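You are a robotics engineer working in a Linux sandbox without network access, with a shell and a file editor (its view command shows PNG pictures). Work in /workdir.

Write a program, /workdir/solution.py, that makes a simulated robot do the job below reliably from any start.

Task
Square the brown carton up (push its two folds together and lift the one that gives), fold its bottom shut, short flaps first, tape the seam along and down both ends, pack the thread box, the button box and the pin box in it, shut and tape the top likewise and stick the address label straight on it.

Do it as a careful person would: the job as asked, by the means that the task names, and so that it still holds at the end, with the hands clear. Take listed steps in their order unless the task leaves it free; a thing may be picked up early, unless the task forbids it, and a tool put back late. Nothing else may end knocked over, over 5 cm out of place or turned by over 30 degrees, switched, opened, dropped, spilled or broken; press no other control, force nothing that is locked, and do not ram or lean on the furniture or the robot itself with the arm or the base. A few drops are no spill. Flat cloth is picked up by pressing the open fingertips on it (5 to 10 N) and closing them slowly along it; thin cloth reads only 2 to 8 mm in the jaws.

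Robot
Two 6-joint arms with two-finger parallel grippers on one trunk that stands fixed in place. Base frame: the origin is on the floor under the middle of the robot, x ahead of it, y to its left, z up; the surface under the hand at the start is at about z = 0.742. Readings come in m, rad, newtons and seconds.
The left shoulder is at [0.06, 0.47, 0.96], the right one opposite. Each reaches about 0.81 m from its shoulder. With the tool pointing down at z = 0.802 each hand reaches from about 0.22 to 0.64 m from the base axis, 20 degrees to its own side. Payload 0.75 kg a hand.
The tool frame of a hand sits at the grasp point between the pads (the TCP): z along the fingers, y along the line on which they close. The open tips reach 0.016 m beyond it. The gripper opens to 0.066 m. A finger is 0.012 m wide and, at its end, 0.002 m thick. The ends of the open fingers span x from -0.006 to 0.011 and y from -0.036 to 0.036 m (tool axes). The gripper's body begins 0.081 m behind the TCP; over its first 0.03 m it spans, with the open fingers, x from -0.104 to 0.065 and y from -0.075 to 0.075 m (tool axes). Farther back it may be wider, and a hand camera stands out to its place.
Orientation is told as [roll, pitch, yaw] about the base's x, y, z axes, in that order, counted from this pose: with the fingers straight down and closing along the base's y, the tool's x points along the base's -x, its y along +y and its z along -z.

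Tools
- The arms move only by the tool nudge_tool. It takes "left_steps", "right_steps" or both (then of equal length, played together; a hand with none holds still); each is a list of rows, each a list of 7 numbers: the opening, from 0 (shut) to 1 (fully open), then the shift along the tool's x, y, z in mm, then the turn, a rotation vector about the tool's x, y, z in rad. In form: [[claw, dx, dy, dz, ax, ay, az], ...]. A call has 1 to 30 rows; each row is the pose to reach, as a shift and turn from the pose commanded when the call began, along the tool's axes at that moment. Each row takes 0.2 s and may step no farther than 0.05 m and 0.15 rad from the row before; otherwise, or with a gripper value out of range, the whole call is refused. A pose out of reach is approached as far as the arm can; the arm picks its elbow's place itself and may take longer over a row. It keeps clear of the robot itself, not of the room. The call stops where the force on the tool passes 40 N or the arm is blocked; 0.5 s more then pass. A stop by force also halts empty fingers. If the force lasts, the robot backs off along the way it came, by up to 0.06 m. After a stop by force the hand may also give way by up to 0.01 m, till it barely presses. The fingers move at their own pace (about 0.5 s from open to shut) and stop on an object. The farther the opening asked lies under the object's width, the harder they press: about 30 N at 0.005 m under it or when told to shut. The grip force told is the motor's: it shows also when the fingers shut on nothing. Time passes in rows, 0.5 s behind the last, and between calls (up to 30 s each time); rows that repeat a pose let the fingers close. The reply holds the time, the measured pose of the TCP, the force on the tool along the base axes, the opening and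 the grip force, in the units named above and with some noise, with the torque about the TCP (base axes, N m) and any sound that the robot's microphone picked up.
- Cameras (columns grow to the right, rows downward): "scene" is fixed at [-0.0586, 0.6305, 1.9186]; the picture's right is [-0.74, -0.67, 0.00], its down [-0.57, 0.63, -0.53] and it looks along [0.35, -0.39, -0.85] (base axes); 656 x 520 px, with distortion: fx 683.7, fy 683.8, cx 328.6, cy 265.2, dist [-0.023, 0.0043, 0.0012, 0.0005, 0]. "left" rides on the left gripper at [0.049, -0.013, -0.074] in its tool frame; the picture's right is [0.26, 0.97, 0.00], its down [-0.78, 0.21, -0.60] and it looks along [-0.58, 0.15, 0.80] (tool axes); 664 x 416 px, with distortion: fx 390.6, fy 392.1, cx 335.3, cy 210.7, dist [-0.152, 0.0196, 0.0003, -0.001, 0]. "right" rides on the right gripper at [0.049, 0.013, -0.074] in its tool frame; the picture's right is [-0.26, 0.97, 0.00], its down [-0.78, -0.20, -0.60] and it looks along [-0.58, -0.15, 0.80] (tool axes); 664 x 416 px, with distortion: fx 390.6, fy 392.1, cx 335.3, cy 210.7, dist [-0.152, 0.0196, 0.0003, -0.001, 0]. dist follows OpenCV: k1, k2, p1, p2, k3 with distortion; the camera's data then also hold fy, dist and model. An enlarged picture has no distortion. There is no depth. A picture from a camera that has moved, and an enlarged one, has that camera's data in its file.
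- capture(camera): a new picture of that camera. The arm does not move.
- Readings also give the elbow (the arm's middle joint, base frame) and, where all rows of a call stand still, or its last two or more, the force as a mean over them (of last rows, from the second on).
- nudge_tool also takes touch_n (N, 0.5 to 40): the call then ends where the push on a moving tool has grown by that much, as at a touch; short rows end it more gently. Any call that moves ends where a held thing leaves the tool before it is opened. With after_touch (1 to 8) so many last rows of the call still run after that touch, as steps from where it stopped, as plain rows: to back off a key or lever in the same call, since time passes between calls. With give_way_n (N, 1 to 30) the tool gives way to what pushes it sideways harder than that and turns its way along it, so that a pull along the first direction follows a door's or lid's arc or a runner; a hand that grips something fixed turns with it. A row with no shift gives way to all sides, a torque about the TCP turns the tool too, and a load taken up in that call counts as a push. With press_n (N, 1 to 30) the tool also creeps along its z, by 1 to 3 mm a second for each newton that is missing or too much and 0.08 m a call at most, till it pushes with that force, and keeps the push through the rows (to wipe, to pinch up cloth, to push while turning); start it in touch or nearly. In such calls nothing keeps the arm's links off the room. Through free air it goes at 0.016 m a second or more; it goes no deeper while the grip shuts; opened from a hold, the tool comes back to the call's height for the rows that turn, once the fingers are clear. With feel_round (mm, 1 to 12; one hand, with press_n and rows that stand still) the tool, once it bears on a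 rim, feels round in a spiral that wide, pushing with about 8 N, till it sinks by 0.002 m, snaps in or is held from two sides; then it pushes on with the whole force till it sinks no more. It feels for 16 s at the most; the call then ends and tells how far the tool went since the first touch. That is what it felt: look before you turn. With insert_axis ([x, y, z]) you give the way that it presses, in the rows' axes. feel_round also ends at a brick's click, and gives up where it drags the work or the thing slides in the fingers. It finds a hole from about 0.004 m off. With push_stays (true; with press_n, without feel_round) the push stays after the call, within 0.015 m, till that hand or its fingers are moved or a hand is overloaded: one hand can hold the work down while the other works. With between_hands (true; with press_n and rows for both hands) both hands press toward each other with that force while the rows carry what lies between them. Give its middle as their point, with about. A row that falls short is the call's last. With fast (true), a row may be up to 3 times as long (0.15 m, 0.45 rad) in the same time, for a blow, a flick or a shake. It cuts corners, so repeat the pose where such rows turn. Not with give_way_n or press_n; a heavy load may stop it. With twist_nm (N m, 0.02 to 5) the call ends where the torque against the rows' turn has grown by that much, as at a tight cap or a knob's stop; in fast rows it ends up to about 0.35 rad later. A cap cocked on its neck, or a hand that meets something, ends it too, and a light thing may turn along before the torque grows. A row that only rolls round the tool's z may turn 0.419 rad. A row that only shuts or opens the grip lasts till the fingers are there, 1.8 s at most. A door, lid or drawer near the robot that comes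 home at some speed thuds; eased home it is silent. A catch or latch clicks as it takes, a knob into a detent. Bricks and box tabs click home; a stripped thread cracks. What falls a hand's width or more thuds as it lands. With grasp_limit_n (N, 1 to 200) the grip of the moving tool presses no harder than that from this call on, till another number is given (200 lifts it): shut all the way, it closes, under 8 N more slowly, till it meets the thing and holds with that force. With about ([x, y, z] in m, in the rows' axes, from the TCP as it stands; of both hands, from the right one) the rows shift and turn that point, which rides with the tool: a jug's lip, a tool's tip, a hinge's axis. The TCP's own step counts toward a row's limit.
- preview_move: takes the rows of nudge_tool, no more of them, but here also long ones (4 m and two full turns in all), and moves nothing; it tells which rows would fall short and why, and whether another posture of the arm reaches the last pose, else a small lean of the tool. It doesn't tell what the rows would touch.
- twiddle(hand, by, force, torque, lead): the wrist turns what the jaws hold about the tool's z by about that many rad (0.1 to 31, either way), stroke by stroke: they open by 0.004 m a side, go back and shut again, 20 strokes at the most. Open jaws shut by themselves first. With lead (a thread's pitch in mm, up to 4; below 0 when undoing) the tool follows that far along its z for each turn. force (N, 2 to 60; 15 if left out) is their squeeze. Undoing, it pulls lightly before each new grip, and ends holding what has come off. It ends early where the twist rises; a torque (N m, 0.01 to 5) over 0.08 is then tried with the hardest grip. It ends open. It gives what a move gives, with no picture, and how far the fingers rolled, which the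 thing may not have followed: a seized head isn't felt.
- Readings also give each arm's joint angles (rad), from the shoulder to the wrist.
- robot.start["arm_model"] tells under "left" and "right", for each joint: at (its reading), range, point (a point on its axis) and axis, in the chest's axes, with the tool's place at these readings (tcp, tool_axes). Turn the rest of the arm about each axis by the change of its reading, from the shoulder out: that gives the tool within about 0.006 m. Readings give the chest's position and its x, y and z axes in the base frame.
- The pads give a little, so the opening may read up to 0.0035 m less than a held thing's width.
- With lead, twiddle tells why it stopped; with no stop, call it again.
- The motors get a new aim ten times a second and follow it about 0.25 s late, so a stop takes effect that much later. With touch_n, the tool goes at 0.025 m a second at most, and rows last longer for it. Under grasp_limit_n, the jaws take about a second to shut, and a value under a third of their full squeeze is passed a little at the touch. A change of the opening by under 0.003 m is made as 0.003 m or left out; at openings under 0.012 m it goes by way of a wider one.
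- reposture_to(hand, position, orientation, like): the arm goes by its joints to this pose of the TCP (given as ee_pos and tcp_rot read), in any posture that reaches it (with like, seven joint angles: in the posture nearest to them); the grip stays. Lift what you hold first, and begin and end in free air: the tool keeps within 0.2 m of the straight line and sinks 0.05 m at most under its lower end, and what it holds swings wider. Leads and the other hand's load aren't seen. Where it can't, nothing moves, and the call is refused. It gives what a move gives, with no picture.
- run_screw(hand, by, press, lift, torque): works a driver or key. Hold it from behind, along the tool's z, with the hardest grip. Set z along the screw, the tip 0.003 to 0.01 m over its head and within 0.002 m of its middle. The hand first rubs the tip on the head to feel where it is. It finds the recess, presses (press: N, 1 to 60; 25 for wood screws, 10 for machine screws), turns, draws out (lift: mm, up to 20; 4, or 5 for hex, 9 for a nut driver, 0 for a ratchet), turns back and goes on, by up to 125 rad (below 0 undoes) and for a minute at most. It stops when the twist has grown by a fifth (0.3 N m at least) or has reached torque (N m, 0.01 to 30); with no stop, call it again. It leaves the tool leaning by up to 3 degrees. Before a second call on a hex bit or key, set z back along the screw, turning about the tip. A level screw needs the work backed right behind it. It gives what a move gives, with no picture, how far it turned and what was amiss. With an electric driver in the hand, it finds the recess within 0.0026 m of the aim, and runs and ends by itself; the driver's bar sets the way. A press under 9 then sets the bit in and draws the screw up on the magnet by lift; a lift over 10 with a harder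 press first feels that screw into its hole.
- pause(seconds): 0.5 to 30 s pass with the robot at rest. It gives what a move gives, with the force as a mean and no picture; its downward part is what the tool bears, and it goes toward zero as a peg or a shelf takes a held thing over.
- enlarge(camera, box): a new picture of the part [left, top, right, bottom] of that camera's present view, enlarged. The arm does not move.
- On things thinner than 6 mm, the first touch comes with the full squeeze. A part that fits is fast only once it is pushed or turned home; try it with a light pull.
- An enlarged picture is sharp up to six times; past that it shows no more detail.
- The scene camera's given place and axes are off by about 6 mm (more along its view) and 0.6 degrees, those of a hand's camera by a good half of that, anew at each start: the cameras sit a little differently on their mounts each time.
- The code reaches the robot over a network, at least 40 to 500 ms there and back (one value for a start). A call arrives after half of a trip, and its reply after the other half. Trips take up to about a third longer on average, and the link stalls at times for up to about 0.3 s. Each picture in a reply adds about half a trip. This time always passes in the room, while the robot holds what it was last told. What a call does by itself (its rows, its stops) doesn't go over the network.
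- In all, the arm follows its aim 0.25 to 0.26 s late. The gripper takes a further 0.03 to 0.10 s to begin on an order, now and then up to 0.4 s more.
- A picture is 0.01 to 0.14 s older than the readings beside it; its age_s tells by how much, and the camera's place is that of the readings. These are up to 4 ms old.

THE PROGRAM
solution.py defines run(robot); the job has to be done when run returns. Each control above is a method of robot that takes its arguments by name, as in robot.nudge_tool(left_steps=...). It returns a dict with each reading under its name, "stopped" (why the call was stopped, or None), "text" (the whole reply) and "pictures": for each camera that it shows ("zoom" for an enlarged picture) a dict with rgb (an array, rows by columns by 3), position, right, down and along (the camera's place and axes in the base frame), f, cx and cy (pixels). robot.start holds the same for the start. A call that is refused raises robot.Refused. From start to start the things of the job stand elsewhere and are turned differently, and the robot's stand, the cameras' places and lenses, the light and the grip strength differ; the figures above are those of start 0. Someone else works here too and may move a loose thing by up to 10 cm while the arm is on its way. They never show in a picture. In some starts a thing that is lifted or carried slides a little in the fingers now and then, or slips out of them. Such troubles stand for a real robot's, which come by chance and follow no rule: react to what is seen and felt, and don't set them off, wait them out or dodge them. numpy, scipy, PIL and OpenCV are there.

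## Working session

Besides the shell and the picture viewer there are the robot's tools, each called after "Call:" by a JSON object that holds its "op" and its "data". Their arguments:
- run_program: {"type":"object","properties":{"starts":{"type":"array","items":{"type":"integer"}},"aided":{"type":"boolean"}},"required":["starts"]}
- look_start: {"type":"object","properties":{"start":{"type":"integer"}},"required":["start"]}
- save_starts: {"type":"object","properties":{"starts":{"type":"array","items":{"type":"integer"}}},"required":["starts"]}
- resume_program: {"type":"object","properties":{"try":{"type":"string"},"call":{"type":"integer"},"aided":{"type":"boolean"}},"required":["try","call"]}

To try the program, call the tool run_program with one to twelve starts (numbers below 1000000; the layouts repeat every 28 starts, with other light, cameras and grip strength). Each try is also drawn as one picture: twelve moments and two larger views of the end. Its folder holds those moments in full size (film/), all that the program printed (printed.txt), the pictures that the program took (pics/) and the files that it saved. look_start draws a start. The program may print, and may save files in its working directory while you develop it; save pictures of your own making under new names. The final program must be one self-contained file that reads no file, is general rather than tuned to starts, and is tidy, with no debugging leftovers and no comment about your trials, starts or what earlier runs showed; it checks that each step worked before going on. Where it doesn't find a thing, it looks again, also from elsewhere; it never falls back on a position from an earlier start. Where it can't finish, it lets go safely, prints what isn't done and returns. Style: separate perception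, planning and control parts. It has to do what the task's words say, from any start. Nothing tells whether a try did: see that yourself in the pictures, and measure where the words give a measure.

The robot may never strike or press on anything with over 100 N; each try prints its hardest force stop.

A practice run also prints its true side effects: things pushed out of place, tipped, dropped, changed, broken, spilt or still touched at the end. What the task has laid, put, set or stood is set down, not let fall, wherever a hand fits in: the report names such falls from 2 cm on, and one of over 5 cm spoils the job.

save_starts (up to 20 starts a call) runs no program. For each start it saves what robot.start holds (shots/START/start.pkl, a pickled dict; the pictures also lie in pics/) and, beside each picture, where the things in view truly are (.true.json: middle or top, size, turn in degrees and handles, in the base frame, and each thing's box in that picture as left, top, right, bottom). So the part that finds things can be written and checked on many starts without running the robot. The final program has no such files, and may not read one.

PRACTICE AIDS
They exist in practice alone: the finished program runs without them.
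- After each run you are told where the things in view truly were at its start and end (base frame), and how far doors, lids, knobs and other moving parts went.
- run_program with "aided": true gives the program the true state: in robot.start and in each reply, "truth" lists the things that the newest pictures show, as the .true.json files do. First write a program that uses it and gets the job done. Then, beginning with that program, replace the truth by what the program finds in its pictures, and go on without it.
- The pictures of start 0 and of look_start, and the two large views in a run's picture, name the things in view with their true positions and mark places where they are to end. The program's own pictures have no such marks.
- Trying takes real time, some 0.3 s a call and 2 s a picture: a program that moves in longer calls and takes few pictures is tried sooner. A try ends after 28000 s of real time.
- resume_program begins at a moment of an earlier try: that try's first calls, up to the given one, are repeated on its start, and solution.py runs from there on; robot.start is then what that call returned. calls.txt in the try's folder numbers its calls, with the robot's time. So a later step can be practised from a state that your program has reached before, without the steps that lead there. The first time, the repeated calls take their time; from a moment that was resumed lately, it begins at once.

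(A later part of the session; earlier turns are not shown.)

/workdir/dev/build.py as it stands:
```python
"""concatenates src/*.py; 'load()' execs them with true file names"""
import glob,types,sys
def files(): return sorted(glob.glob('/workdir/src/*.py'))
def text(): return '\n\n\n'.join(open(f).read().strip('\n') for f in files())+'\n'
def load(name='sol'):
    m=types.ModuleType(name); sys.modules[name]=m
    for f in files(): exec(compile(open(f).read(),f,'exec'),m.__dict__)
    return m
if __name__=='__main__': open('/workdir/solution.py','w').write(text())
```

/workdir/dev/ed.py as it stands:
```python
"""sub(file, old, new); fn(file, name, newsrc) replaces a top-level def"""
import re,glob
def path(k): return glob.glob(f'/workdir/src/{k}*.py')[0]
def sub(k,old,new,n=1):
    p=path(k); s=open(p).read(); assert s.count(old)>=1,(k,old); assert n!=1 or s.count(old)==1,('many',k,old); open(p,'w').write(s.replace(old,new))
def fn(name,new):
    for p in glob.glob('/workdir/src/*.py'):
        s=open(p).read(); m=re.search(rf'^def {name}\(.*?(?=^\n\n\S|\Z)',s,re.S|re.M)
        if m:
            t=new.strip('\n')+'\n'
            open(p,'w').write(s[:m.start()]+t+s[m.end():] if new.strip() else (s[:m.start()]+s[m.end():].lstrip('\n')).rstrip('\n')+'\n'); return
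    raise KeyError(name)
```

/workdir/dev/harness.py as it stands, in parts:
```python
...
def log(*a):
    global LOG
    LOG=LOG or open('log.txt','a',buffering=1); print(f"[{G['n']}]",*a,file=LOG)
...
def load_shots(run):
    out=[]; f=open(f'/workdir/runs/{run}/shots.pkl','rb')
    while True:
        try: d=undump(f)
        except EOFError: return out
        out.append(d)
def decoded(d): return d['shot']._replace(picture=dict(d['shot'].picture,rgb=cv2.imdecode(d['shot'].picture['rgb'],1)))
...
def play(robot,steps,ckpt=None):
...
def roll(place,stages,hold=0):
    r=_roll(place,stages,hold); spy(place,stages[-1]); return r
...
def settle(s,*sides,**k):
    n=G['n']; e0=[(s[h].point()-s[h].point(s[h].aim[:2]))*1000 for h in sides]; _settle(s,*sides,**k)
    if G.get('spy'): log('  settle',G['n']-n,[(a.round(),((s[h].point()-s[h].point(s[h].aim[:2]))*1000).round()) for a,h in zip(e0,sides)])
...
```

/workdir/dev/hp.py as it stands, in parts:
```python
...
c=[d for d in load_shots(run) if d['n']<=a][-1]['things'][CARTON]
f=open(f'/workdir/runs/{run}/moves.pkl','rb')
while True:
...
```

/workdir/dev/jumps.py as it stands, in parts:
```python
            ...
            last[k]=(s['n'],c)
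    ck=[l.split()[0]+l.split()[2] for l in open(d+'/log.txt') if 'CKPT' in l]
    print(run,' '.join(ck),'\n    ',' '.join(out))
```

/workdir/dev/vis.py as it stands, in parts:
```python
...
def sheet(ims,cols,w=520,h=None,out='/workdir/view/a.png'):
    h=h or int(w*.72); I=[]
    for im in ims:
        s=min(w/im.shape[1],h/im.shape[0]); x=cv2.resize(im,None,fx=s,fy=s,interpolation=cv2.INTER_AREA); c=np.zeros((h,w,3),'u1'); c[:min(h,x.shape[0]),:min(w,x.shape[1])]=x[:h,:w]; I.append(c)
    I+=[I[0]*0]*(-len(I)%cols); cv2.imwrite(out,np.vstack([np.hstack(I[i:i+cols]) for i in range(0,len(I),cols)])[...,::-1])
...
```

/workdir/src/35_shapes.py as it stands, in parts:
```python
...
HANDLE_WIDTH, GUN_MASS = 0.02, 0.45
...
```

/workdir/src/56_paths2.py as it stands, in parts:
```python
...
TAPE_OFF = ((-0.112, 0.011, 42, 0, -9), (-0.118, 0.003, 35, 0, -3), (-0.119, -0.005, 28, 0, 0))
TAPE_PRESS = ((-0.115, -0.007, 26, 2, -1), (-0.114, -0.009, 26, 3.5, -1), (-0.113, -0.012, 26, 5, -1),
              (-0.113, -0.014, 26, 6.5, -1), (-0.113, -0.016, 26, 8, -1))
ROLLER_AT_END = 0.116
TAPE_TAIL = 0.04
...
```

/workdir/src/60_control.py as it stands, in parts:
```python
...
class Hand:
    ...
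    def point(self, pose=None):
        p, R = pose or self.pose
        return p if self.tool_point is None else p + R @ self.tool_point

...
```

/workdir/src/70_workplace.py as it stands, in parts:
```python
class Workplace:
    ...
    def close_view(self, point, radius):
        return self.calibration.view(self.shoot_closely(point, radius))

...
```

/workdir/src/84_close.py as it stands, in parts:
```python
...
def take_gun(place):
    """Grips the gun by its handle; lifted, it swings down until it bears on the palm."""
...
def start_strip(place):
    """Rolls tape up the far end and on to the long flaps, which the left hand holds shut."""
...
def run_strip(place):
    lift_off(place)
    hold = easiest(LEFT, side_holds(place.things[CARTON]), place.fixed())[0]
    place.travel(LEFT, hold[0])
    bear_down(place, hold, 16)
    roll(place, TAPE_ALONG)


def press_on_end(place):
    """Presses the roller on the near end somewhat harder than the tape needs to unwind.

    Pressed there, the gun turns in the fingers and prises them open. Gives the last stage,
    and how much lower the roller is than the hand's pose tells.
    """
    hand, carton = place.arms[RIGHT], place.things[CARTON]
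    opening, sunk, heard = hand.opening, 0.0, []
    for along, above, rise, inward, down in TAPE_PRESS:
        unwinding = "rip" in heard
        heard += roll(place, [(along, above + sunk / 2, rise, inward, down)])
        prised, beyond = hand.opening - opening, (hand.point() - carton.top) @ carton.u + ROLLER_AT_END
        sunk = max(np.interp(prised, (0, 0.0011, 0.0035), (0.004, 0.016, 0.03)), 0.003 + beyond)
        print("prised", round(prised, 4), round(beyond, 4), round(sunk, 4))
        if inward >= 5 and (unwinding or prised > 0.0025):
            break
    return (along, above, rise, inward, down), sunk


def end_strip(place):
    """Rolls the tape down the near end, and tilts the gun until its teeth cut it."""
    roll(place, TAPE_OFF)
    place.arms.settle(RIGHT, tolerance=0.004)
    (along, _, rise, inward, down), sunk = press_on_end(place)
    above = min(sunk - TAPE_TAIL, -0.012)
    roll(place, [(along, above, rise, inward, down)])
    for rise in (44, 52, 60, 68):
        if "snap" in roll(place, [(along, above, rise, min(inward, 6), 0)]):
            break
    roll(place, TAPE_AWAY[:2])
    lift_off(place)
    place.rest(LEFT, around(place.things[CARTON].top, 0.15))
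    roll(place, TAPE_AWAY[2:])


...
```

```bash
cd /workdir; cat > dev/tp.py <<'EOF'
"""compact tape log: tp.py RUN..."""
import sys,re,glob
for run in sys.argv[1:]:
  for d in sorted(glob.glob(f'/workdir/runs/{run}')):
    print('==',d.split('/')[-1]); o=''
    for l in open(d+'/log.txt'):
        l=l.replace('np.float64','')
        m=re.match(r'\[(\d+)\]\s+roll \(([^,]+), \(?([^,)]+)\)?, (\d+), ([^,]+), ([^)]+)\) at \[([^\]]+)\].* g ([\d.]+) q2',l)
        if 'gun ' in l and l.split()[1]=='gun': o=l.split()[0]+' '
        if 'heard' in l and o: o+=''.join(w[0].upper() for w in l.split('heard')[1].replace(',',' ').split())
        if m:
            a,ab,r,f,dn=[float(x) for x in m.groups()[1:6]]; at=[int(float(x)) for x in m[7].split()]
            if a<-.11 and a>-.125 and r<40: o+=f'|{f:g}N {at[0]},{at[1]},{at[2]} g{m[8][1:]} '
            elif a==.035: o+=f'|on z{at[2]} '
            elif a==-.104: o+=f'|al '
            elif a==.109: o+=f'|up{at[0]} '
            elif a==.088: o+='|in '
            elif r>40 and a<-.11 and a>-.125: o+=f'|c{r:g} '
        if ' tape [' in l: v=[float(x) for x in l.split('[')[2].strip(']\n').split()]; print(o,''.join('#' if x>.08 else '.' for x in v)); o=''
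EOF
python3 dev/tp.py '087_start10' 087_start5 087_start6 087_start9 087_start11 087_start12 087_start14 087_start3 087_start2 087_start7
```

```text
== 087_start10
[235] R|up99 |in RR|on z14 RRRRR|al |0N -117,3,-5 g1.9 |2N -110,2,-7 g1.9 |3.5N -102,2,-6 g2.2 |5N -100,2,-3 g1.9 |6.5N -99,1,-3 g1.6 |8N -99,3,-5 g1.6 |8N -99,3,-20 g1.9 S|c44  ..########
[303] R|up96 |in RR|on z14 RRRRR|al |0N -114,4,-2 g1.6 |2N -113,-1,-10 g1.6 |3.5N -112,-2,-10 g1.6 |5N -110,0,-10 g1.9 |6.5N -104,0,-11 g2.8 |8N -99,1,-9 g3.1 |8N -98,0,-19 g3.1 S|c44  ..########
[375] R|up96 |in RR|on z14 RRRRR|al |0N -117,2,-3 g1.9 |2N -112,2,-7 g1.9 |3.5N -110,1,-8 g1.9 |5N -99,2,-6 g2.8 |6.5N -97,3,1 g2.8 |8N -96,3,-1 g3.1 |8N -94,4,-15 g3.1 S|c44  ..########
[446] RRR|up98 |in R|on z13 RRRRRR|al |0N -114,2,-4 g1.6 |2N -110,0,-7 g1.6 |3.5N -104,0,-6 g1.9 |5N -102,2,-4 g1.9 |6.5N -102,2,-3 g1.9 R|8N -102,2,-7 g1.9 |8N -101,2,-24 g1.9 S|c44  ##########
[661] R|up101 |in R|on z9 SRS|al |0N -115,2,-4 g0.7 |2N -111,-2,-6 g0.7 |3.5N -108,-2,-5 g1.0 |5N -103,-3,-7 g0.7 |6.5N -102,-3,-8 g0.4 |8N -101,-3,-9 g0.4 |8N -101,-2,-23 g0.4 |c44 |c52 |c60 |c68  ......#.##
[736] R|up105 |in RR|on z13 RRRRR|al |0N -115,2,-3 g1.6 |2N -111,-2,-8 g1.6 |3.5N -101,-3,-5 g1.6 |5N -100,-2,-1 g1.6 |6.5N -98,-2,-2 g1.9 |8N -98,-2,-2 g1.9 |8N -97,-1,-19 g1.9 S|c44  ..########
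[806] R|up95 R|in RR|on z15 RRRRR|al |0N -116,1,-5 g1.9 |2N -112,0,-9 g1.9 |3.5N -110,2,-6 g1.9 |5N -101,0,-11 g3.1 |6.5N -99,-1,-8 g2.8 R|8N -99,0,-7 g2.8 |8N -98,-1,-22 g3.1 S|c44  ##########
== 087_start5
[296] R|up101 |in RRR|on z15 RRRRRR|al |0N -115,4,-4 g1.6 |2N -112,-1,-7 g1.6 |3.5N -108,-2,-7 g1.8 |5N -102,-1,-8 g2.1 |6.5N -102,-1,-5 g2.1 R|8N -102,0,-7 g2.1 R|8N -102,0,-22 g2.1 S|c44  ##########
[512] RR|up95 |in RR|on z15 RRRRRR|al |0N -115,0,-6 g1.8 |2N -112,-1,-10 g1.8 |3.5N -110,-1,-9 g1.8 |5N -103,-2,-11 g2.4 |6.5N -100,-3,-11 g2.7 |8N -98,-3,-11 g2.7 |8N -96,-2,-20 g3.0 S|c44  ..########
[580] R|up100 |in RR|on z15 RRRRR|al |0N -119,4,-5 g1.8 |2N -113,2,-7 g1.8 |3.5N -111,3,-6 g1.8 |5N -104,3,-7 g2.1 |6.5N -99,2,-9 g2.4 |8N -98,0,-9 g2.4 |8N -97,1,-19 g2.7 S|c44  ..########
[649] RRR|up98 |in RR|on z16 RRRRRR|al |0N -117,3,-4 g1.6 |2N -111,3,-6 g1.6 |3.5N -109,3,-5 g1.8 |5N -101,3,-7 g2.4 |6.5N -101,2,-8 g2.1 R|8N -100,2,-8 g2.4 R|8N -100,0,-22 g2.4 S|c44  ##########
== 087_start6
[248] RR|up100 |in RR|on z15 RRRRR|al |0N -118,1,-4 g1.7 |2N -115,0,-9 g1.7 |3.5N -114,0,-10 g1.7 |5N -109,1,-11 g2.3 R|6.5N -106,1,-11 g2.3 |8N -104,1,-11 g2.6 |8N -102,2,-26 g2.6 S|c44  ##########
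[460] RR|up95 |in RR|on z12 S ......####
[530] RR|up100 |in RR|on z16 RRRR|al R|0N -116,2,-3 g1.7 |2N -114,1,-9 g1.7 |3.5N -112,0,-9 g1.7 |5N -104,-1,-11 g2.0 |6.5N -103,0,-11 g2.0 |8N -102,1,-11 g2.3 |8N -100,1,-24 g2.0 S|c44  .#########
[598] RR|up99 |in RR|on z17 RRRRR|al |0N -117,6,-2 g1.7 |2N -116,1,-7 g1.7 |3.5N -115,0,-6 g1.7 |5N -110,0,-11 g2.0 |6.5N -104,1,-11 g2.3 |8N -103,0,-10 g2.3 |8N -101,0,-23 g2.6 S|c44  .#########
[666] RR|up99 |in RR|on z17 RRRRR|al |0N -118,6,-2 g1.7 |2N -116,1,-8 g1.7 |3.5N -115,1,-6 g1.7 |5N -111,2,-9 g2.0 |6.5N -106,2,-10 g2.3 R|8N -106,2,-10 g2.3 R|8N -105,2,-26 g2.3 SRS|c44  ##########
== 087_start9
[240] RR|up101 R|in RR|on z13 RRRRR|al |0N -116,1,-4 g1.6 |2N -114,0,-8 g1.6 |3.5N -113,-1,-9 g1.6 R|5N -112,2,-12 g1.6 |6.5N -110,2,-12 g2.0 R|6.5N -109,2,-30 g2.0 S|c44  ##########
[449] RR|up99 |in RR|on z17 RRRRR|al |0N -118,3,-2 g1.6 |2N -115,0,-9 g1.6 |3.5N -112,0,-9 g2.0 |5N -105,1,-10 g2.0 |6.5N -105,1,-10 g2.0 |8N -103,1,-10 g2.0 |8N -102,1,-25 g2.0 S|c44  ..########
[516] RR|up101 |in RR|on z17 RRRRRRR|al |0N -118,1,-4 g1.6 |2N -117,3,-7 g1.6 |3.5N -116,4,-7 g1.6 R|5N -111,2,-11 g2.0 |6.5N -105,1,-13 g2.8 R|6.5N -105,1,-24 g2.8 SRSRS|c44  ##########
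== 087_start11
[219] R|up103 |in RR|on z16 RRRRRR|al |0N -116,3,-3 g1.5 |2N -115,-2,-9 g1.5 |3.5N -114,-1,-8 g1.5 R|5N -113,1,-14 g1.5 |6.5N -111,2,-13 g1.8 R|6.5N -111,1,-32 g1.8 S|c44  ##########
[433] RR|up105 |in RR|on z16 RRRRR|al |0N -117,1,-4 g1.5 |2N -116,4,-7 g1.5 |3.5N -116,4,-6 g1.5 R|5N -113,1,-12 g1.8 |6.5N -111,2,-14 g1.8 RSR|6.5N -110,1,-34 g2.2 S|c44  ##########
== 087_start12
[215] RR|up103 |in RR|on z16 RRRRR|al |0N -118,3,-2 g1.6 |2N -117,0,-9 g1.6 |3.5N -117,0,-9 g1.6 R|5N -115,1,-14 g2.0 R|6.5N -114,2,-14 g2.0 R|6.5N -111,1,-33 g2.4 S|c44  ##########
[432] RR|up102 |in RR|on z16 RRRRR|al |0N -118,3,-3 g1.6 |2N -116,4,-6 g2.0 |3.5N -116,4,-7 g1.6 R|5N -115,5,-10 g2.0 R|6.5N -113,4,-12 g2.0 R|6.5N -113,5,-32 g2.0 S|c44  ##########
== 087_start14
[260] R|up95 |in RR|on z17 RRRRRR|al |0N -118,2,-5 g1.8 |2N -115,1,-9 g1.9 |3.5N -114,1,-10 g2.1 |5N -104,3,-12 g3.5 |6.5N -102,4,-7 g3.7 R|8N -102,4,-7 g3.7 R|8N -101,3,-20 g3.8 S|c44  ##########
[477] RR|up97 |in RR|on z18 RRRRRR|al |0N -117,1,-5 g1.9 |2N -117,5,-7 g1.9 |3.5N -116,3,-8 g2.1 |5N -108,1,-11 g3.0 R|6.5N -106,1,-11 g3.2 |8N -106,1,-11 g3.2 R|8N -106,3,-25 g3.2 SRSRS|c44  ##########
== 087_start3
[244] RR|up97 |in RR|on z15 RRRRR|al |0N -116,2,-6 g1.7 |2N -113,0,-9 g1.7 |3.5N -112,0,-9 g1.7 |5N -108,2,-10 g2.0 R|6.5N -101,3,-12 g3.2 |8N -100,3,-10 g3.2 R|8N -99,3,-22 g3.2 S|c44  ##########
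[465] R|up99 |in RR|on z15 RRRRRR|al |0N -115,0,-4 g1.7 |2N -113,-1,-7 g1.7 |3.5N -108,-1,-9 g1.7 |5N -104,-1,-8 g2.3 |6.5N -103,-1,-9 g2.0 R|8N -103,0,-10 g2.0 R|8N -103,-1,-27 g2.0 SRS|c44  ##########
== 087_start2
[239] RR|up100 R|in RR|on z16 RRRRR|al |0N -116,0,-7 g1.8 |2N -116,1,-11 g1.8 |3.5N -115,1,-10 g1.8 R|5N -114,1,-13 g2.0 |6.5N -110,1,-16 g2.3 R|6.5N -109,0,-32 g2.3 S|c44  ##########
== 087_start7
[283] RR|up100 |in RR|on z16 RRRRR|al |0N -120,2,-2 g1.6 |2N -119,1,-7 g1.6 R|3.5N -119,1,-8 g1.6 |5N -117,3,-11 g1.8 R|5N -117,3,-34 g1.8 S|c44  ##########
```

```bash
cd /workdir; cat dev/shots.py; grep -n "GUN_SHAPE\|^ROLLER\|^HANDLE_WIDTH" -A6 src/35_shapes.py | head -50; python3 - <<'EOF'
import sys; sys.path.insert(0,'dev')
from harness import *
for run,ns in (('087_start10',(280,713)),('087_start6',(507,575))):
    for n in ns: print(run,[(d['n'],d['shot'].camera) for d in load_shots(run) if n-10<=d['n']<=n])
print(JOINT_STIFFNESS,JOINT_FRICTION,JOINT_DRAG,GUN_MASS)
EOF
```

```text
import sys; sys.path.insert(0,'/workdir/dev')
from harness import *
from vis import sheet
run=sys.argv[1]; ns=[int(a) for a in sys.argv[3:]]
S=[d for d in load_shots(run) if d['n'] in ns]
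sheet([decoded(d).picture['rgb'] for d in S],int(sys.argv[2]),w=500)
print([(d['n'],d['shot'].camera) for d in S])
109:ROLLER, ROLLER_RADIUS = vec(0.104, -0.058, 0), 0.0125
110:HANDLE_WIDTH, GUN_MASS = 0.02, 0.45
111-GUN_Z = TABLE_Z + 0.029
112:GUN_SHAPE = Shape([
113-    disc(vec(0, 0), 0.055, (-0.024, 0.024), "tape"),
114-    disc(vec(0, 0), 0.037, (0.024, 0.025), "blue"),
115-    slab((-0.191, -0.06), (-0.0355, -0.0145), (-0.0155, 0.0155), "blue"),
116-    disc(ROLLER[:2], ROLLER_RADIUS, (-0.024, 0.024), "tape", 12),
117-    Solid(np.array([(0.0485, 0.023), (0.0925, -0.064), (0.0935, -0.0635), (0.0495, 0.0235)]),
118-          -0.024, 0.024, "tape"),
--
145:         GUN: Kind(Thing(GUN_SHAPE, GUN_Z * Z, LEVEL), 0.17, 360, 0.42),
146-         FEEDER: Kind(Thing(FEEDER_SHAPE, LABEL_Z * Z, LEVEL), 0.11, 360, 0.42),
147-         **{name: Kind(Thing(BOX_SHAPES[name], (TABLE_Z + size[2] / 2) * Z, LEVEL), 0.07, 180, 0.55)
148-            for name, size in BOX_SIZES.items()}}
149-
150-
151-def on_table(thing):
087_start10 [(270, 'right'), (271, 'scene'), (274, 'left'), (276, 'right'), (280, 'scene')]
087_start10 [(703, 'scene'), (706, 'left'), (708, 'right'), (713, 'scene')]
087_start6 [(497, 'scene'), (499, 'left'), (503, 'right'), (507, 'scene')]
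087_start6 [(566, 'right'), (567, 'scene'), (569, 'left'), (571, 'right'), (575, 'scene')]
[ 75. 330. 400.  75. 165.  25.] [0.003  0.0037 0.0037 0.004  0.004  0.004 ] [0.15 0.5  0.4  0.1  0.15 0.1 ] 0.45
```

```bash
cd /workdir; sed -n 117,124p src/35_shapes.py; python3 - <<'EOF'
import sys; sys.path.insert(0,'dev')
from harness import *
from vis import sheet
ims=[]
for run,ns in (('087_start10',(274,706)),('087_start6',(499,569))):
    for d in load_shots(run):
        if d['n'] in ns: ims.append(decoded(d).picture['rgb'])
sheet(ims,2,w=664)
EOF
```

```text
    Solid(np.array([(0.0485, 0.023), (0.0925, -0.064), (0.0935, -0.0635), (0.0495, 0.0235)]),
          -0.024, 0.024, "tape"),
    Solid(np.array([(0.0945, -0.0335), (0.112, -0.05), (0.113, -0.049), (0.0955, -0.0325)]),
          -0.024, 0.024, "tape"),
    Solid(np.array([(-0.075, -0.04), (0.1, -0.066), (0.115, -0.055), (0.1, -0.03), (0, 0.015),
                    (-0.075, 0.015)]), -0.029, -0.027, ""),
], 0.006)
```

View /workdir/view/a.png

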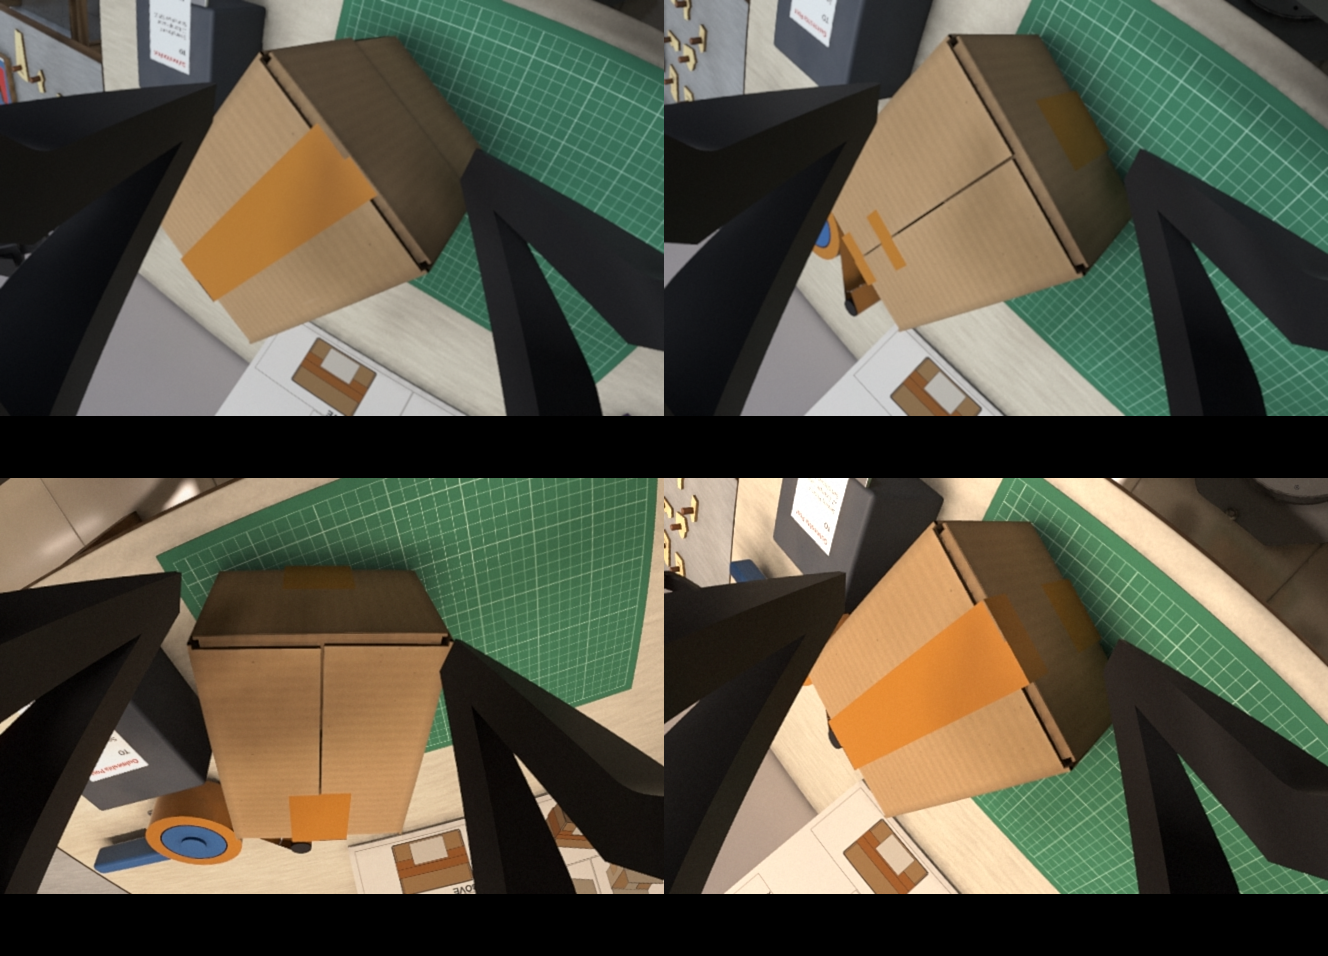

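```bash
cd /workdir; grep CKPT runs/087_start10/log.txt | head -6; cat > solution.py <<'EOF'
import sys; sys.path.insert(0,'/workdir/dev')
from harness import *
def exp(place):
    arms=place.arms; H=arms[RIGHT]
    while not H.holding: take_gun(place)
    while not start_strip(place): pass
    run_strip(place); G['spy']=1; c=place.things[CARTON]
    for st in TAPE_OFF: sol.roll(place,[st])
    arms.settle(RIGHT,tolerance=.004)
    (along,above,rise,inward,down),sunk=press_on_end(place); above+=sunk/2
    log('follow')
    for f in (5,6.5,8):
        along=(H.point()-c.top)@c.u
        sol.roll(place,[(along,above,rise,f,down)])
    log('up')
    for k in range(5):
        above+=.004; sol.roll(place,[(along,above,rise,6.5,0)])
    log('down')
    for k in range(4):
        above-=.009; sol.roll(place,[(along,above,rise,6.5,-1)])
    place.close_view(c.top-.1*c.u,.1)
def run(robot): play(robot,[exp],'087_start10/4')
EOF
```

```text
[54] CKPT 0 t=146 real=88 cpu=4
[68] CKPT 1 t=160 real=122 cpu=8
[154] CKPT 2 t=326 real=272 cpu=18
[183] CKPT 3 t=369 real=307 cpu=20
[215] CKPT 4 t=450 real=375 cpu=24
[494] CKPT 5 t=1058 real=995 cpu=31
```

Call:
{"op": "resume_program", "data": {"try": "087_start10", "call": 215, "aided": true}}

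```text
start 10: the program ran to its end; ended at 543 s after 76 calls; force stops 0; side effects: pc carton back bottom is still touched; pc gun is still touched; picture: runs/088_start10/film.png
truly, at the start (base frame, m): brown carton middle [0.368, 0.141, 0.744], turned -18.0 degrees; thread box middle [0.389, 0.375, 0.757], turned 1.0 degrees; brown carton inside top [0.355, 0.101, 0.815], turned -18.0 degrees; button box middle [0.543, 0.376, 0.756], turned -103.0 degrees; pin box middle [0.304, 0.492, 0.753], turned -93.0 degrees; address label middle [0.306, -0.234, 0.815], turned -88.0 degrees; brown carton left top flap middle [0.363, 0.227, 0.75], turned to 0.0 degrees (shut 90.0, open 0.0); brown carton left bottom flap middle [0.315, 0.074, 0.75], turned to 0.0 degrees (shut 90.0, open 0.0); brown carton front bottom flap middle [0.343, 0.062, 0.744], turned to 0.0 degrees (shut 90.0, open 0.0); brown carton front top flap middle [0.393, 0.221, 0.744], turned to 0.0 degrees (shut 90.0, open 0.0); brown carton left wall middle [0.339, 0.151, 0.75], turned to 2.0 degrees (shut 90.0, open 0.0); label feeder middle [0.339, -0.233, 0.777], turned -88.0 degrees; brown carton back bottom flap middle [0.476, 0.019, 0.753], turned to 0.0 degrees (shut 90.0, open 0.0); brown carton back wall middle [0.501, 0.099, 0.753], turned to 178.0 degrees (shut 90.0, open 0.0); brown carton back top flap middle [0.527, 0.179, 0.753], turned to 0.0 degrees (shut 90.0, open 0.0); brown carton right top flap middle [0.554, 0.166, 0.746], turned to -0.0 degrees (shut 90.0, open 0.0)
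truly, at the end (base frame, m): thread box middle [0.322, 0.381, 0.757], turned 1.0 degrees; brown carton inside top [0.393, -0.028, 0.903], turned -31.0 degrees; button box middle [0.543, 0.376, 0.756], turned -103.0 degrees; pin box middle [0.304, 0.492, 0.753], turned -93.0 degrees; address label middle [0.306, -0.234, 0.815], turned -88.0 degrees; brown carton back bottom flap middle [0.408, 0.005, 0.909], turned to 90.3 degrees (shut 90.0, open 0.0); brown carton back wall middle [0.427, 0.035, 0.861], turned to 88.5 degrees (shut 90.0, open 0.0); blue tape gun middle [0.216, 0.064, 0.976], turned -45.0 degrees; brown carton left bottom flap middle [0.335, 0.008, 0.905], turned to 90.0 degrees (shut 90.0, open 0.0); brown carton front bottom flap middle [0.374, -0.059, 0.909], turned to 90.3 degrees (shut 90.0, open 0.0); brown carton right wall middle [0.479, -0.08, 0.861], turned to 91.5 degrees (shut 90.0, open 0.0); brown carton left wall middle [0.304, 0.025, 0.861], turned to 91.5 degrees (shut 90.0, open 0.0); brown carton back top flap middle [0.426, 0.035, 0.777], turned to 1.1 degrees (shut 90.0, open 0.0); brown carton left top flap middle [0.304, 0.025, 0.781], turned to -0.0 degrees (shut 90.0, open 0.0); label feeder middle [0.339, -0.233, 0.777], turned -88.0 degrees; carton leaflet middle [0.751, 0.146, 0.873], turned -86.0 degrees
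truly, parts that move: brown carton left top flap turns from 90 (shut) to 0 (open) degrees: 0 at the start, 0 to 0 on the way, -0 at the end; brown carton left bottom flap turns from 90 (shut) to 0 (open) degrees: 0 at the start, 0 to 144.1 on the way, 90 at the end; brown carton front bottom flap turns from 90 (shut) to 0 (open) degrees: 0 at the start, 0 to 90.3 on the way, 90.3 at the end; brown carton front top flap turns from 90 (shut) to 0 (open) degrees: 0 at the start, -0.2 to 4 on the way, 0.9 at the end; brown carton left wall turns from 90 (shut) to 0 (open) degrees: 2 at the start, 2 to 135 on the way, 91.5 at the end; brown carton back bottom flap turns from 90 (shut) to 0 (open) degrees: 0 at the start, 0 to 90.4 on the way, 90.3 at the end; brown carton back wall turns from 90 (shut) to 0 (open) degrees: 178 at the start, 45 to 178 on the way, 88.5 at the end; brown carton back top flap turns from 90 (shut) to 0 (open) degrees: 0 at the start, 0 to 3.5 on the way, 1.1 at the end
```

```bash
cd /workdir; cat runs/088_start10/log.txt | sed 's/np.float64//g; s/\([0-9]\.[0-9]\{3\}\)[0-9]*/\1/g' | grep -v prised | cut -c1-190 | tail -42
```

```text
[231] track [ 0.395 -0.028  0.861] -32 [91. 53. 86. 53. 83.] 0.87
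[231]    true (array([ 0.39 , -0.027,  0.861]), -31.0) Kbf=53 fbf=53 lbf=88 lw=92 rbf=88 rw=92 ([0.355, -0.09, 0.861], -31.0, 90)
[232] bear [ 0.000 -0.001  0.003]
[234] gun 0.61 [ 6.  2. 15.] [-0. -3.  0.]
[235]   roll (0.124, -0.04, 78, 0, 0) at [123.   1. -43.]  F [ 7. 18. -1.] g 21.9 q2 1.34
[236] heard rip
[236]   roll (0.109, -0.002, 78, -7, 0) at [95.  6. -2.]  F [  4.  -1. -10.] g 22.8 q2 1.23
[237]   roll (0.111, 0.023, 77, -1, 0) at [102.   4.  22.]  F [ -3. -13. -12.] g 21.9 q2 1.15
[239]   roll (0.088, 0.021, 77, -1, 0) at [87.  3. 20.]  F [ 4. 19.  1.] g 21.6 q2 1.2
[240] heard rip, rip
[240]   roll (0.035, 0.014, 77, -1, -12) at [43.  2. 14.]  F [ 3. 11.  6.] g 21.6 q2 1.26
[247] bear [-0.000  0.000 -0.002 ]
[248] heard rip, rip
[249] heard rip, rip, rip
[249]   roll (-0.104, 0.014, 45, -1, -10) at [-111.    1.    9.]  F [  9. -13.  -5.] g 21.9 q2 1.05
[251]   roll (-0.112, 0.011, 42, 0, -9) at [-118.   -1.   -4.] true [-124.   -4.   -7.] rot [-1.2  1.3 -1.4] [0.355, -0.089, 0.861] F [ 11. -14.  -7.] g 21.6 q2 1.02
[253]   roll (-0.118, 0.003, 35, 0, -3) at [-119.    2.   -3.] true [-125.   -1.   -6.] rot [-0.5  1.4 -1.5] [0.355, -0.089, 0.861] F [ 12. -15.  -7.] g 21.6 q2 0.97
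[255]   roll (-0.119, -0.005, 28, 0, 0) at [-117.    4.   -4.] true [-122.    1.   -7.] rot [-0.4  1.4 -1.2] [0.355, -0.089, 0.861] F [ 13. -14.  -5.] g 21.6 q2 0.91
[256]   settle 1 [(array([4., 2., 1.]), array([0., 0., 2.]))]
[258]   roll (-0.115, -0.007, 26, 2, -1) at [-113.   -0.   -7.] true [-120.   -4.  -15.] rot [-0.6  1.2 -2.3] [0.355, -0.089, 0.861] F [-1. -1.  0.] g 21.6 q2 0.94
[260]   roll (-0.114, (-0.006), 26, 3.5, -1) at [-109.   -1.  -10.] true [-121.   -5.  -23.] rot [-0.5  1.3 -4.7] [0.355, -0.089, 0.861] F [-14.  12.  -6.] g 21.9 q2 0.95
[262]   roll (-0.113, (-0.007), 26, 5, -1) at [-103.    1.   -6.] true [-122.   -4.  -27.] rot [ 0.5  0.7 -7.7] [0.355, -0.089, 0.861] F [-15.  14.  -6.] g 22.8 q2 0.96
[264]   roll (-0.113, (-0.005), 26, 6.5, -1) at [-103.    1.   -5.] true [-123.   -3.  -28.] rot [ 1.3  0.6 -8.2] [0.355, -0.089, 0.861] F [-5.  2. -9.] g 22.8 q2 0.96
[265] heard rip
[266]   roll (-0.113, (-0.007), 26, 8, -1) at [-103.    1.   -5.] true [-122.   -3.  -26.] rot [ 1.3  0.5 -7.8] [0.355, -0.089, 0.861] F [-3. -1. -6.] g 22.8 q2 0.96
[266] follow
[268]   roll ((-0.103), (-0.007), 26, 5, -1) at [-100.    3.  -10.] true [-123.   -7.  -34.] rot [ 5.  -2.2 -8.5] [0.355, -0.089, 0.861] F [-20.  18.  -6.] g 22.8 q2 1.0
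[270]   roll ((-0.100), (-0.007), 26, 6.5, -1) at [-100.    3.  -10.] true [-123.   -9.  -35.] rot [ 6.  -3.1 -8.8] [0.356, -0.089, 0.861] F [-21.  16.  -6.] g 22.8 q2 1.01
[271] heard rip
[272]   roll ((-0.099), (-0.007), 26, 8, -1) at [-88.   4. -11.] true [-122.  -25.  -44.] rot [ 12.2 -10.5 -11. ] [0.356, -0.09, 0.861] F [-20.  17.  -6.] g 24.9 q2 1.02
[272] up
[274]   roll ((-0.099), (-0.003), 26, 6.5, 0) at [-86.   5.  -3.] true [-124.  -23.  -39.] rot [ 12.1 -10.2 -12. ] [0.356, -0.09, 0.861] F [ -6.   3. -10.] g 24.9 q2 1.01
[276]   roll ((-0.099), (0.000), 26, 6.5, 0) at [-86.   3.  -1.] true [-123.  -25.  -35.] rot [ 13.3 -10.7 -11.6] [0.356, -0.09, 0.861] F [ -7.   5. -10.] g 24.9 q2 1.0
[278]   roll ((-0.099), (0.004), 26, 6.5, 0) at [-86.   2.   3.] true [-124.  -27.  -32.] rot [ 12.3 -10.6 -12. ] [0.356, -0.09, 0.861] F [ -7.   6. -12.] g 24.9 q2 1.0
[280]   roll ((-0.099), (0.008), 26, 6.5, 0) at [-86.   1.   8.] true [-123.  -27.  -27.] rot [ 12.7 -10.5 -11.8] [0.356, -0.09, 0.861] F [ -4.   3. -10.] g 24.9 q2 0.98
[282]   roll ((-0.099), (0.012), 26, 6.5, 0) at [-86.   1.  11.] true [-123.  -28.  -22.] rot [ 12.8 -10.6 -11.5] [0.356, -0.09, 0.861] F [-11.   9. -10.] g 24.9 q2 0.98
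[282] down
[284]   roll ((-0.099), (0.003), 26, 6.5, -1) at [-86.   2.  -0.] true [-123.  -26.  -34.] rot [ 12.6 -10.4 -11.5] [0.356, -0.09, 0.861] F [-4. -1.  0.] g 24.9 q2 1.01
[286]   roll ((-0.099), (-0.005), 26, 6.5, -1) at [-86.   3.  -8.] true [-124.  -27.  -43.] rot [ 13.  -10.9 -11.9] [0.356, -0.09, 0.861] F [-6. -0. -0.] g 24.9 q2 1.01
[288]   roll ((-0.099), (-0.014), 26, 6.5, -1) at [-86.   2. -16.] true [-124.  -27.  -51.] rot [ 12.9 -10.8 -11.9] [0.356, -0.09, 0.861] F [-5. -0. -0.] g 24.9 q2 1.03
[290]   roll ((-0.099), (-0.023), 26, 6.5, -1) at [-86.   2. -26.] true [-124.  -27.  -62.] rot [ 13.2 -10.7 -12.1] [0.356, -0.09, 0.861] F [-4. -3. -1.] g 24.9 q2 1.05
[291] CKPT exp t=543 real=361 cpu=2
```

```bash
cd /workdir; cat > /tmp/e2.py <<'EOF'
import sys; sys.path.insert(0,'/workdir/dev')
from ed import *
sub('56',"""TAPE_PRESS = ((-0.115, -0.007, 26, 2, -1), (-0.114, -0.009, 26, 3.5, -1), (-0.113, -0.012, 26, 5, -1),
              (-0.113, -0.014, 26, 6.5, -1), (-0.113, -0.016, 26, 8, -1))
""","""TAPE_PRESS = ((-0.114, -0.012, 26, 0, -1),)
END_PRESSES = (2, 3.5, 5, 6.5, 8, 9.5, 11, 12.5)
""")
fn('press_on_end','''def press_on_end(place):
    """Presses the roller on the near end somewhat harder than the tape needs to unwind.

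    Pressed there, the gun turns in the fingers and prises them open. Gives the force, and how
    much lower the roller then is than the hand's pose tells.
    """
    hand, carton = place.arms[RIGHT], place.things[CARTON]
    along, above, rise, _, down = TAPE_PRESS[0]
    opening, sunk, heard = hand.opening, 0.004, []
    for force in END_PRESSES:
        unwinding = "rip" in heard
        heard += roll(place, [(along, above + 0.85 * sunk, rise, force, down)])
        beyond = (hand.point() - carton.top) @ carton.u + ROLLER_AT_END
        sunk = 0.004 + 1.1 * max(beyond, 0)
        if force >= 5 and unwinding or force >= 8 and hand.opening - opening > 0.003:
            break
    return force, sunk
''')
sub('84',"""    (along, _, rise, inward, down), sunk = press_on_end(place)
    above = min(sunk - TAPE_TAIL, -0.012)
    roll(place, [(along, above, rise, inward, down)])
    for rise in (44, 52, 60, 68):
        if "snap" in roll(place, [(along, above, rise, min(inward, 6), 0)]):
""","""    force, sunk = press_on_end(place)
    along, _, rise, _, down = TAPE_PRESS[0]
    roll(place, [(along, sunk - TAPE_TAIL, rise, force, down)])
    for rise in (44, 52, 60, 68):
        if "snap" in roll(place, [(along, sunk - TAPE_TAIL, rise, min(force, 7), 0)]):
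""")
EOF
python3 /tmp/e2.py; f(){ awk -F'[][]' -v a=$2 -v b=$3 '$2>=a && $2<=b' runs/$1/log.txt | sed 's/np.float64//g; s/\([0-9]\.[0-9]\{3\}\)[0-9]*/\1/g' | cut -c1-${4:-170}; }; declare -f f > dev/f.sh; f 087_start6 452 480; echo; f 087_start10 652 683
```

```text
[454] track [ 0.419 -0.018  0.792] -21 [90. 47. 83. 53. 78.] 0.96
[454]    true (array([ 0.416, -0.021,  0.792]), -22.0) Kbf=90 Ktf=49 ftf=53 lbf=90 ltf=87 lw=89 rtf=87 rw=89 ([0.442, 0.046, 0.792], -22.0, 90)
[458] bear [-0.001 -0.005  0.005]
[460] gun 0.66 [-13.   2.  76.] [ -0. -24.   0.]
[461]   roll (0.124, -0.04, 78, 0, 0) at [119.  -1. -45.]  F [12. 13. -8.] g 21.7 q2 1.54
[463] heard rip, rip
[463]   roll (0.109, -0.002, 78, -7, 0) at [95. 10.  7.]  F [ 4.  1. -9.] g 22.3 q2 1.51
[464]   roll (0.111, 0.023, 77, -1, 0) at [101.   3.  24.]  F [  2.   4. -11.] g 21.7 q2 1.48
[466]   roll (0.088, 0.021, 77, -1, 0) at [86.  3. 23.]  F [10. 15. -6.] g 21.7 q2 1.54
[467] heard rip, rip
[467]   roll (0.035, 0.014, 77, -1, -12) at [45. -1. 12.]  F [ 6. 10.  2.] g 21.7 q2 1.67
[474] bear [-0.002  0.000 -0.000]
[474] Trying again, as the right hand cannot reach [0.213 0.064 1.016].

[658] track [ 0.403 -0.047  0.792] -24 [89. 53. 85. 53. 85.] 0.89
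[658]    true (array([ 0.398, -0.046,  0.792]), -24.0) Ktf=53 fbf=90 ftf=53 ltf=87 lw=90 rtf=87 rw=90 ([0.428, 0.019, 0.792], -24.0, 90)
[659] bear [ 0.000 -0.004  0.004]
[661] gun 0.39 [ 2.  5. 28.] [-1. -9.  1.]
[662]   roll (0.124, -0.04, 78, 0, 0) at [120.  -0. -42.]  F [ 9. 14. -7.] g 21.6 q2 1.57
[664] heard rip
[664]   roll (0.109, -0.002, 78, -7, 0) at [101.   4.  -3.]  F [  6.   3. -12.] g 21.9 q2 1.53
[665]   roll (0.111, 0.023, 77, -1, 0) at [103.   4.  23.]  F [  1.   4. -11.] g 21.6 q2 1.48
[667]   roll (0.088, 0.021, 77, -1, 0) at [87. -3. 19.]  F [ 8. 15. -3.] g 21.6 q2 1.55
[668] heard rip
[668]   roll (0.035, 0.014, 77, -1, -12) at [ 81. -15.   9.]  F [12. 10.  0.] g 23.4 q2 1.65
[675] bear [-0.000  0.001 -0.001]
[676] heard snap, rip
[677] heard snap
[677]   roll (-0.104, 0.014, 45, -1, -10) at [-103.   -3.   11.]  F [ 6. -8.  0.] g 20.7 q2 1.73
[678]   roll (-0.119, -0.005, 28, 0, 0) at [-115.    2.   -4.]  F [ 7. -8. -0.] g 20.7 q2 1.64
[680]   roll (-0.115, -0.007, 26, 2, -1) at [-111.   -2.   -6.]  F [ 6. -8. -1.] g 20.7 q2 1.64
[680] prised 0.0 0.005 0.008
[681]   roll (-0.114, (-0.005), 26, 3.5, -1) at [-108.   -2.   -5.]  F [ -8.   8. -12.] g 21.0 q2 1.64
[681] prised 0.000 0.008 0.011
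[682]   roll (-0.113, (-0.006), 26, 5, -1) at [-103.   -3.   -7.]  F [-10.   9.  -7.] g 20.7 q2 1.65
[682] prised 0.0 0.012 0.015
[683]   roll (-0.113, (-0.006), 26, 6.5, -1) at [-102.   -3.   -8.]  F [-11.   9.  -8.] g 20.4 q2 1.65
[683] prised -0.000 0.014 0.017
```

```bash
cd /workdir; grep -H "\] gun " runs/087_*/log.txt runs/080_*/log.txt | sed 's/runs.//; s/.log.txt:/ /; s/_start/_/; s/\. / /g; s/\.\]/]/g; s/ gun//' | awk '{printf "%s; ", $0} NR%3==0{print ""}' | tr -s ' '; echo; grep -n "def fit_held_gun" -A22 src/35_shapes.py; . dev/f.sh; f 087_start8 262 330 200 | grep -v "prised\|true"
```

```text
087_10 [235] 0.62 [ 3 3 22] [-0 -4 1]; 087_10 [303] 0.6 [6 2 9] [ 0 -1 0]; 087_10 [375] 0.62 [ 5 3 13] [ 0 -2 1]; 
087_10 [446] 0.59 [ 4 5 22] [-1 -4 1]; 087_10 [661] 0.39 [ 2 5 28] [-1 -9 1]; 087_10 [736] 0.53 [ 5 10 25] [-1 -7 2]; 
087_10 [806] 0.63 [ 2 2 14] [ 0 -3 0]; 087_11 [219] 0.59 [ 2 -1 10] [ 0 -1 -0]; 087_11 [433] 0.62 [-1 -0 37] [-0 -9 -0]; 
087_12 [215] 0.51 [ 2 -1 6] [ 0 -1 -0]; 087_12 [432] 0.51 [ 2 -1 8] [ 0 -1 -0]; 087_14 [260] 0.64 [6 0 5] [-0 -0 -0]; 
087_14 [477] 0.73 [-2 1 -1] [-0 1 -0]; 087_2 [239] 0.51 [1 1 0] [0 1 0]; 087_3 [244] 0.61 [ 5 2 14] [-0 -2 1]; 
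087_3 [465] 0.61 [ 4 4 23] [-1 -4 1]; 087_5 [296] 0.83 [ 5 7 21] [-0 -4 1]; 087_5 [512] 0.82 [ 4 4 17] [-0 -3 1]; 
087_5 [580] 0.81 [ 4 4 19] [-0 -3 1]; 087_5 [649] 0.8 [ 4 4 20] [-0 -4 1]; 087_6 [248] 0.65 [ 1 4 16] [-1 -2 1]; 
087_6 [460] 0.66 [-13 2 76] [ -0 -24 0]; 087_6 [530] 0.69 [ 1 6 21] [-1 -3 1]; 087_6 [598] 0.69 [ 0 5 18] [-1 -2 1]; 
087_6 [666] 0.66 [ 3 4 17] [-2 -2 0]; 087_7 [283] 0.62 [3 0 3] [-0 -0 0]; 087_8 [376] 0.52 [-13 0 62] [ 0 -19 0]; 
087_8 [595] 0.61 [2 0 5] [ 0 -0 -0]; 087_9 [240] 0.63 [6 3 3] [-0 -0 0]; 087_9 [449] 0.71 [ 0 5 24] [-1 -3 1]; 
087_9 [516] 0.72 [ 7 2 14] [-0 -2 0]; 080_1 [229] 0.62 [ 1 4 21] [-0 -4 1]; 080_1 [294] 0.62 [ 3 3 15] [-0 -3 1]; 
080_1 [355] 0.63 [ 2 3 17] [-0 -3 1]; 080_1 [562] 0.65 [ 3 3 11] [ 0 -2 0]; 080_13 [293] 0.6 [ 2 -1 5] [-0 -1 -0]; 
080_15 [228] 0.66 [ 6 3 11] [-1 -2 1]; 080_15 [461] 0.6 [13 2 6] [-0 -0 0]; 080_21 [267] 0.82 [-1 -0 13] [-0 -2 -0]; 
080_24 [299] 0.39 [ 0 -1 -5] [-0 4 -0]; 080_24 [517] 0.58 [-0 -0 14] [-0 -2 0]; 080_24 [583] 0.47 [-1 -1 3] [-0 -1 -0]; 
080_8 [253] 0.65 [ 1 -1 9] [ 1 -1 -0]; 
266:def fit_held_gun(gun, hand_pose, views, others):
267-    """The gun as it hangs in the fingers, about whose closing line it may have swung."""
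268-    p, R = hand_pose
269-    trials = [gun.carried((p, LEVEL), (p, turn(R[:, 1], swing))) for swing in (0, -8, 8, -18, 18)]
270-    return best_fit(trials, views, others, in_hand(hand_pose, (0.004, 0.001, 0.004), (0.7, 4, 0.7)))
271-
272-
273-def fit_held_label(label, hand_pose, views, others):
274-    """The label as it lies between the pads, were it not to droop; and its agreement."""
275-    tips = (hand_pose[0] + TIP * hand_pose[1][:, 2], hand_pose[1])
276-    across, normal = label.R[:, 1], label.R[:, 2]
277-    trials = [label.carried((tips[0], LEVEL), (tips[0], turn(across, droop) @ turn(normal, skew)))
278-              for droop in (0, 10, 22) for skew in (0, -10, 10)]
279-    seen, fit = best_fit(trials, views, others, in_hand(tips, (0.004, 0.001, 0.004), (6, 6, 1)))
280-    flat = rot(np.cross(seen.R[:, 2], normal))
281-    return seen.carried((tips[0], LEVEL), (tips[0], flat)), fit
282-
283-
284-def find_poster(mat, view):
285-    """The poster that leans behind the mat, or None."""
286-    trials = [Thing(POSTER_SHAPE, mat.p + vec(x, y, 0), turn(Z, yaw) @ turn(Y, -60))
287-              for x in np.arange(0.16, 0.42, 0.02) for y in np.arange(-0.175, 0.18, 0.035)
288-              for yaw in range(-12, 13, 6)]
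[263] !! stopped in row 4 (right hand): the force on the tool passed its limit at 40 N (the readings are from after the stop); the commanded pose is now the measured one
[263] Trying again, as stopped in row 4 (right hand): the force on the tool passed its limit at 40 N (the readings are from after the stop); the commanded pose is now the measured one.
[277] recognise tape gun [ 0.717 -0.292  0.769] 43 [0.85]
[279] recognise tape gun [ 0.717 -0.292  0.769] 43 [0.84]
[280] spot [ 0.475 -0.086  0.861] -33 1.0 0.81
[287] track [ 0.475 -0.086  0.861] -32 [90. 50. 97. 50. 88.] 0.78
[297] track [ 0.474 -0.085  0.861] -32 [91. 50. 89. 53. 88.] 0.89
[297] tape [-0.   -0.   -0.05 -0.    0.01  0.01  0.    0.   -0.01 -0.02]
[300] recognise tape gun [ 0.717 -0.292  0.769] 43 [0.85]
[307] !! stopped in row 9 (right hand): the force on the tool passed its limit at 40 N (the readings are from after the stop); the commanded pose is now the measured one
[308] !! stopped in row 4 (right hand): the force on the tool passed its limit at 40 N (the readings are from after the stop); the commanded pose is now the measured one
[308] Trying again, as stopped in row 4 (right hand): the force on the tool passed its limit at 40 N (the readings are from after the stop); the commanded pose is now the measured one.
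[313] !! stopped in row 3 (right hand): the force on the tool passed its limit at 40 N (the readings are from after the stop); the commanded pose is now the measured one
[314] !! stopped in row 3 (right hand): the force on the tool passed its limit at 40 N (the readings are from after the stop); the commanded pose is now the measured one
[318] !! stopped in row 8 (right hand): the force on the tool passed its limit at 40 N (the readings are from after the stop); the commanded pose is now the measured one
[318] Trying again, as stopped in row 8 (right hand): the force on the tool passed its limit at 40 N (the readings are from after the stop); the commanded pose is now the measured one.
```

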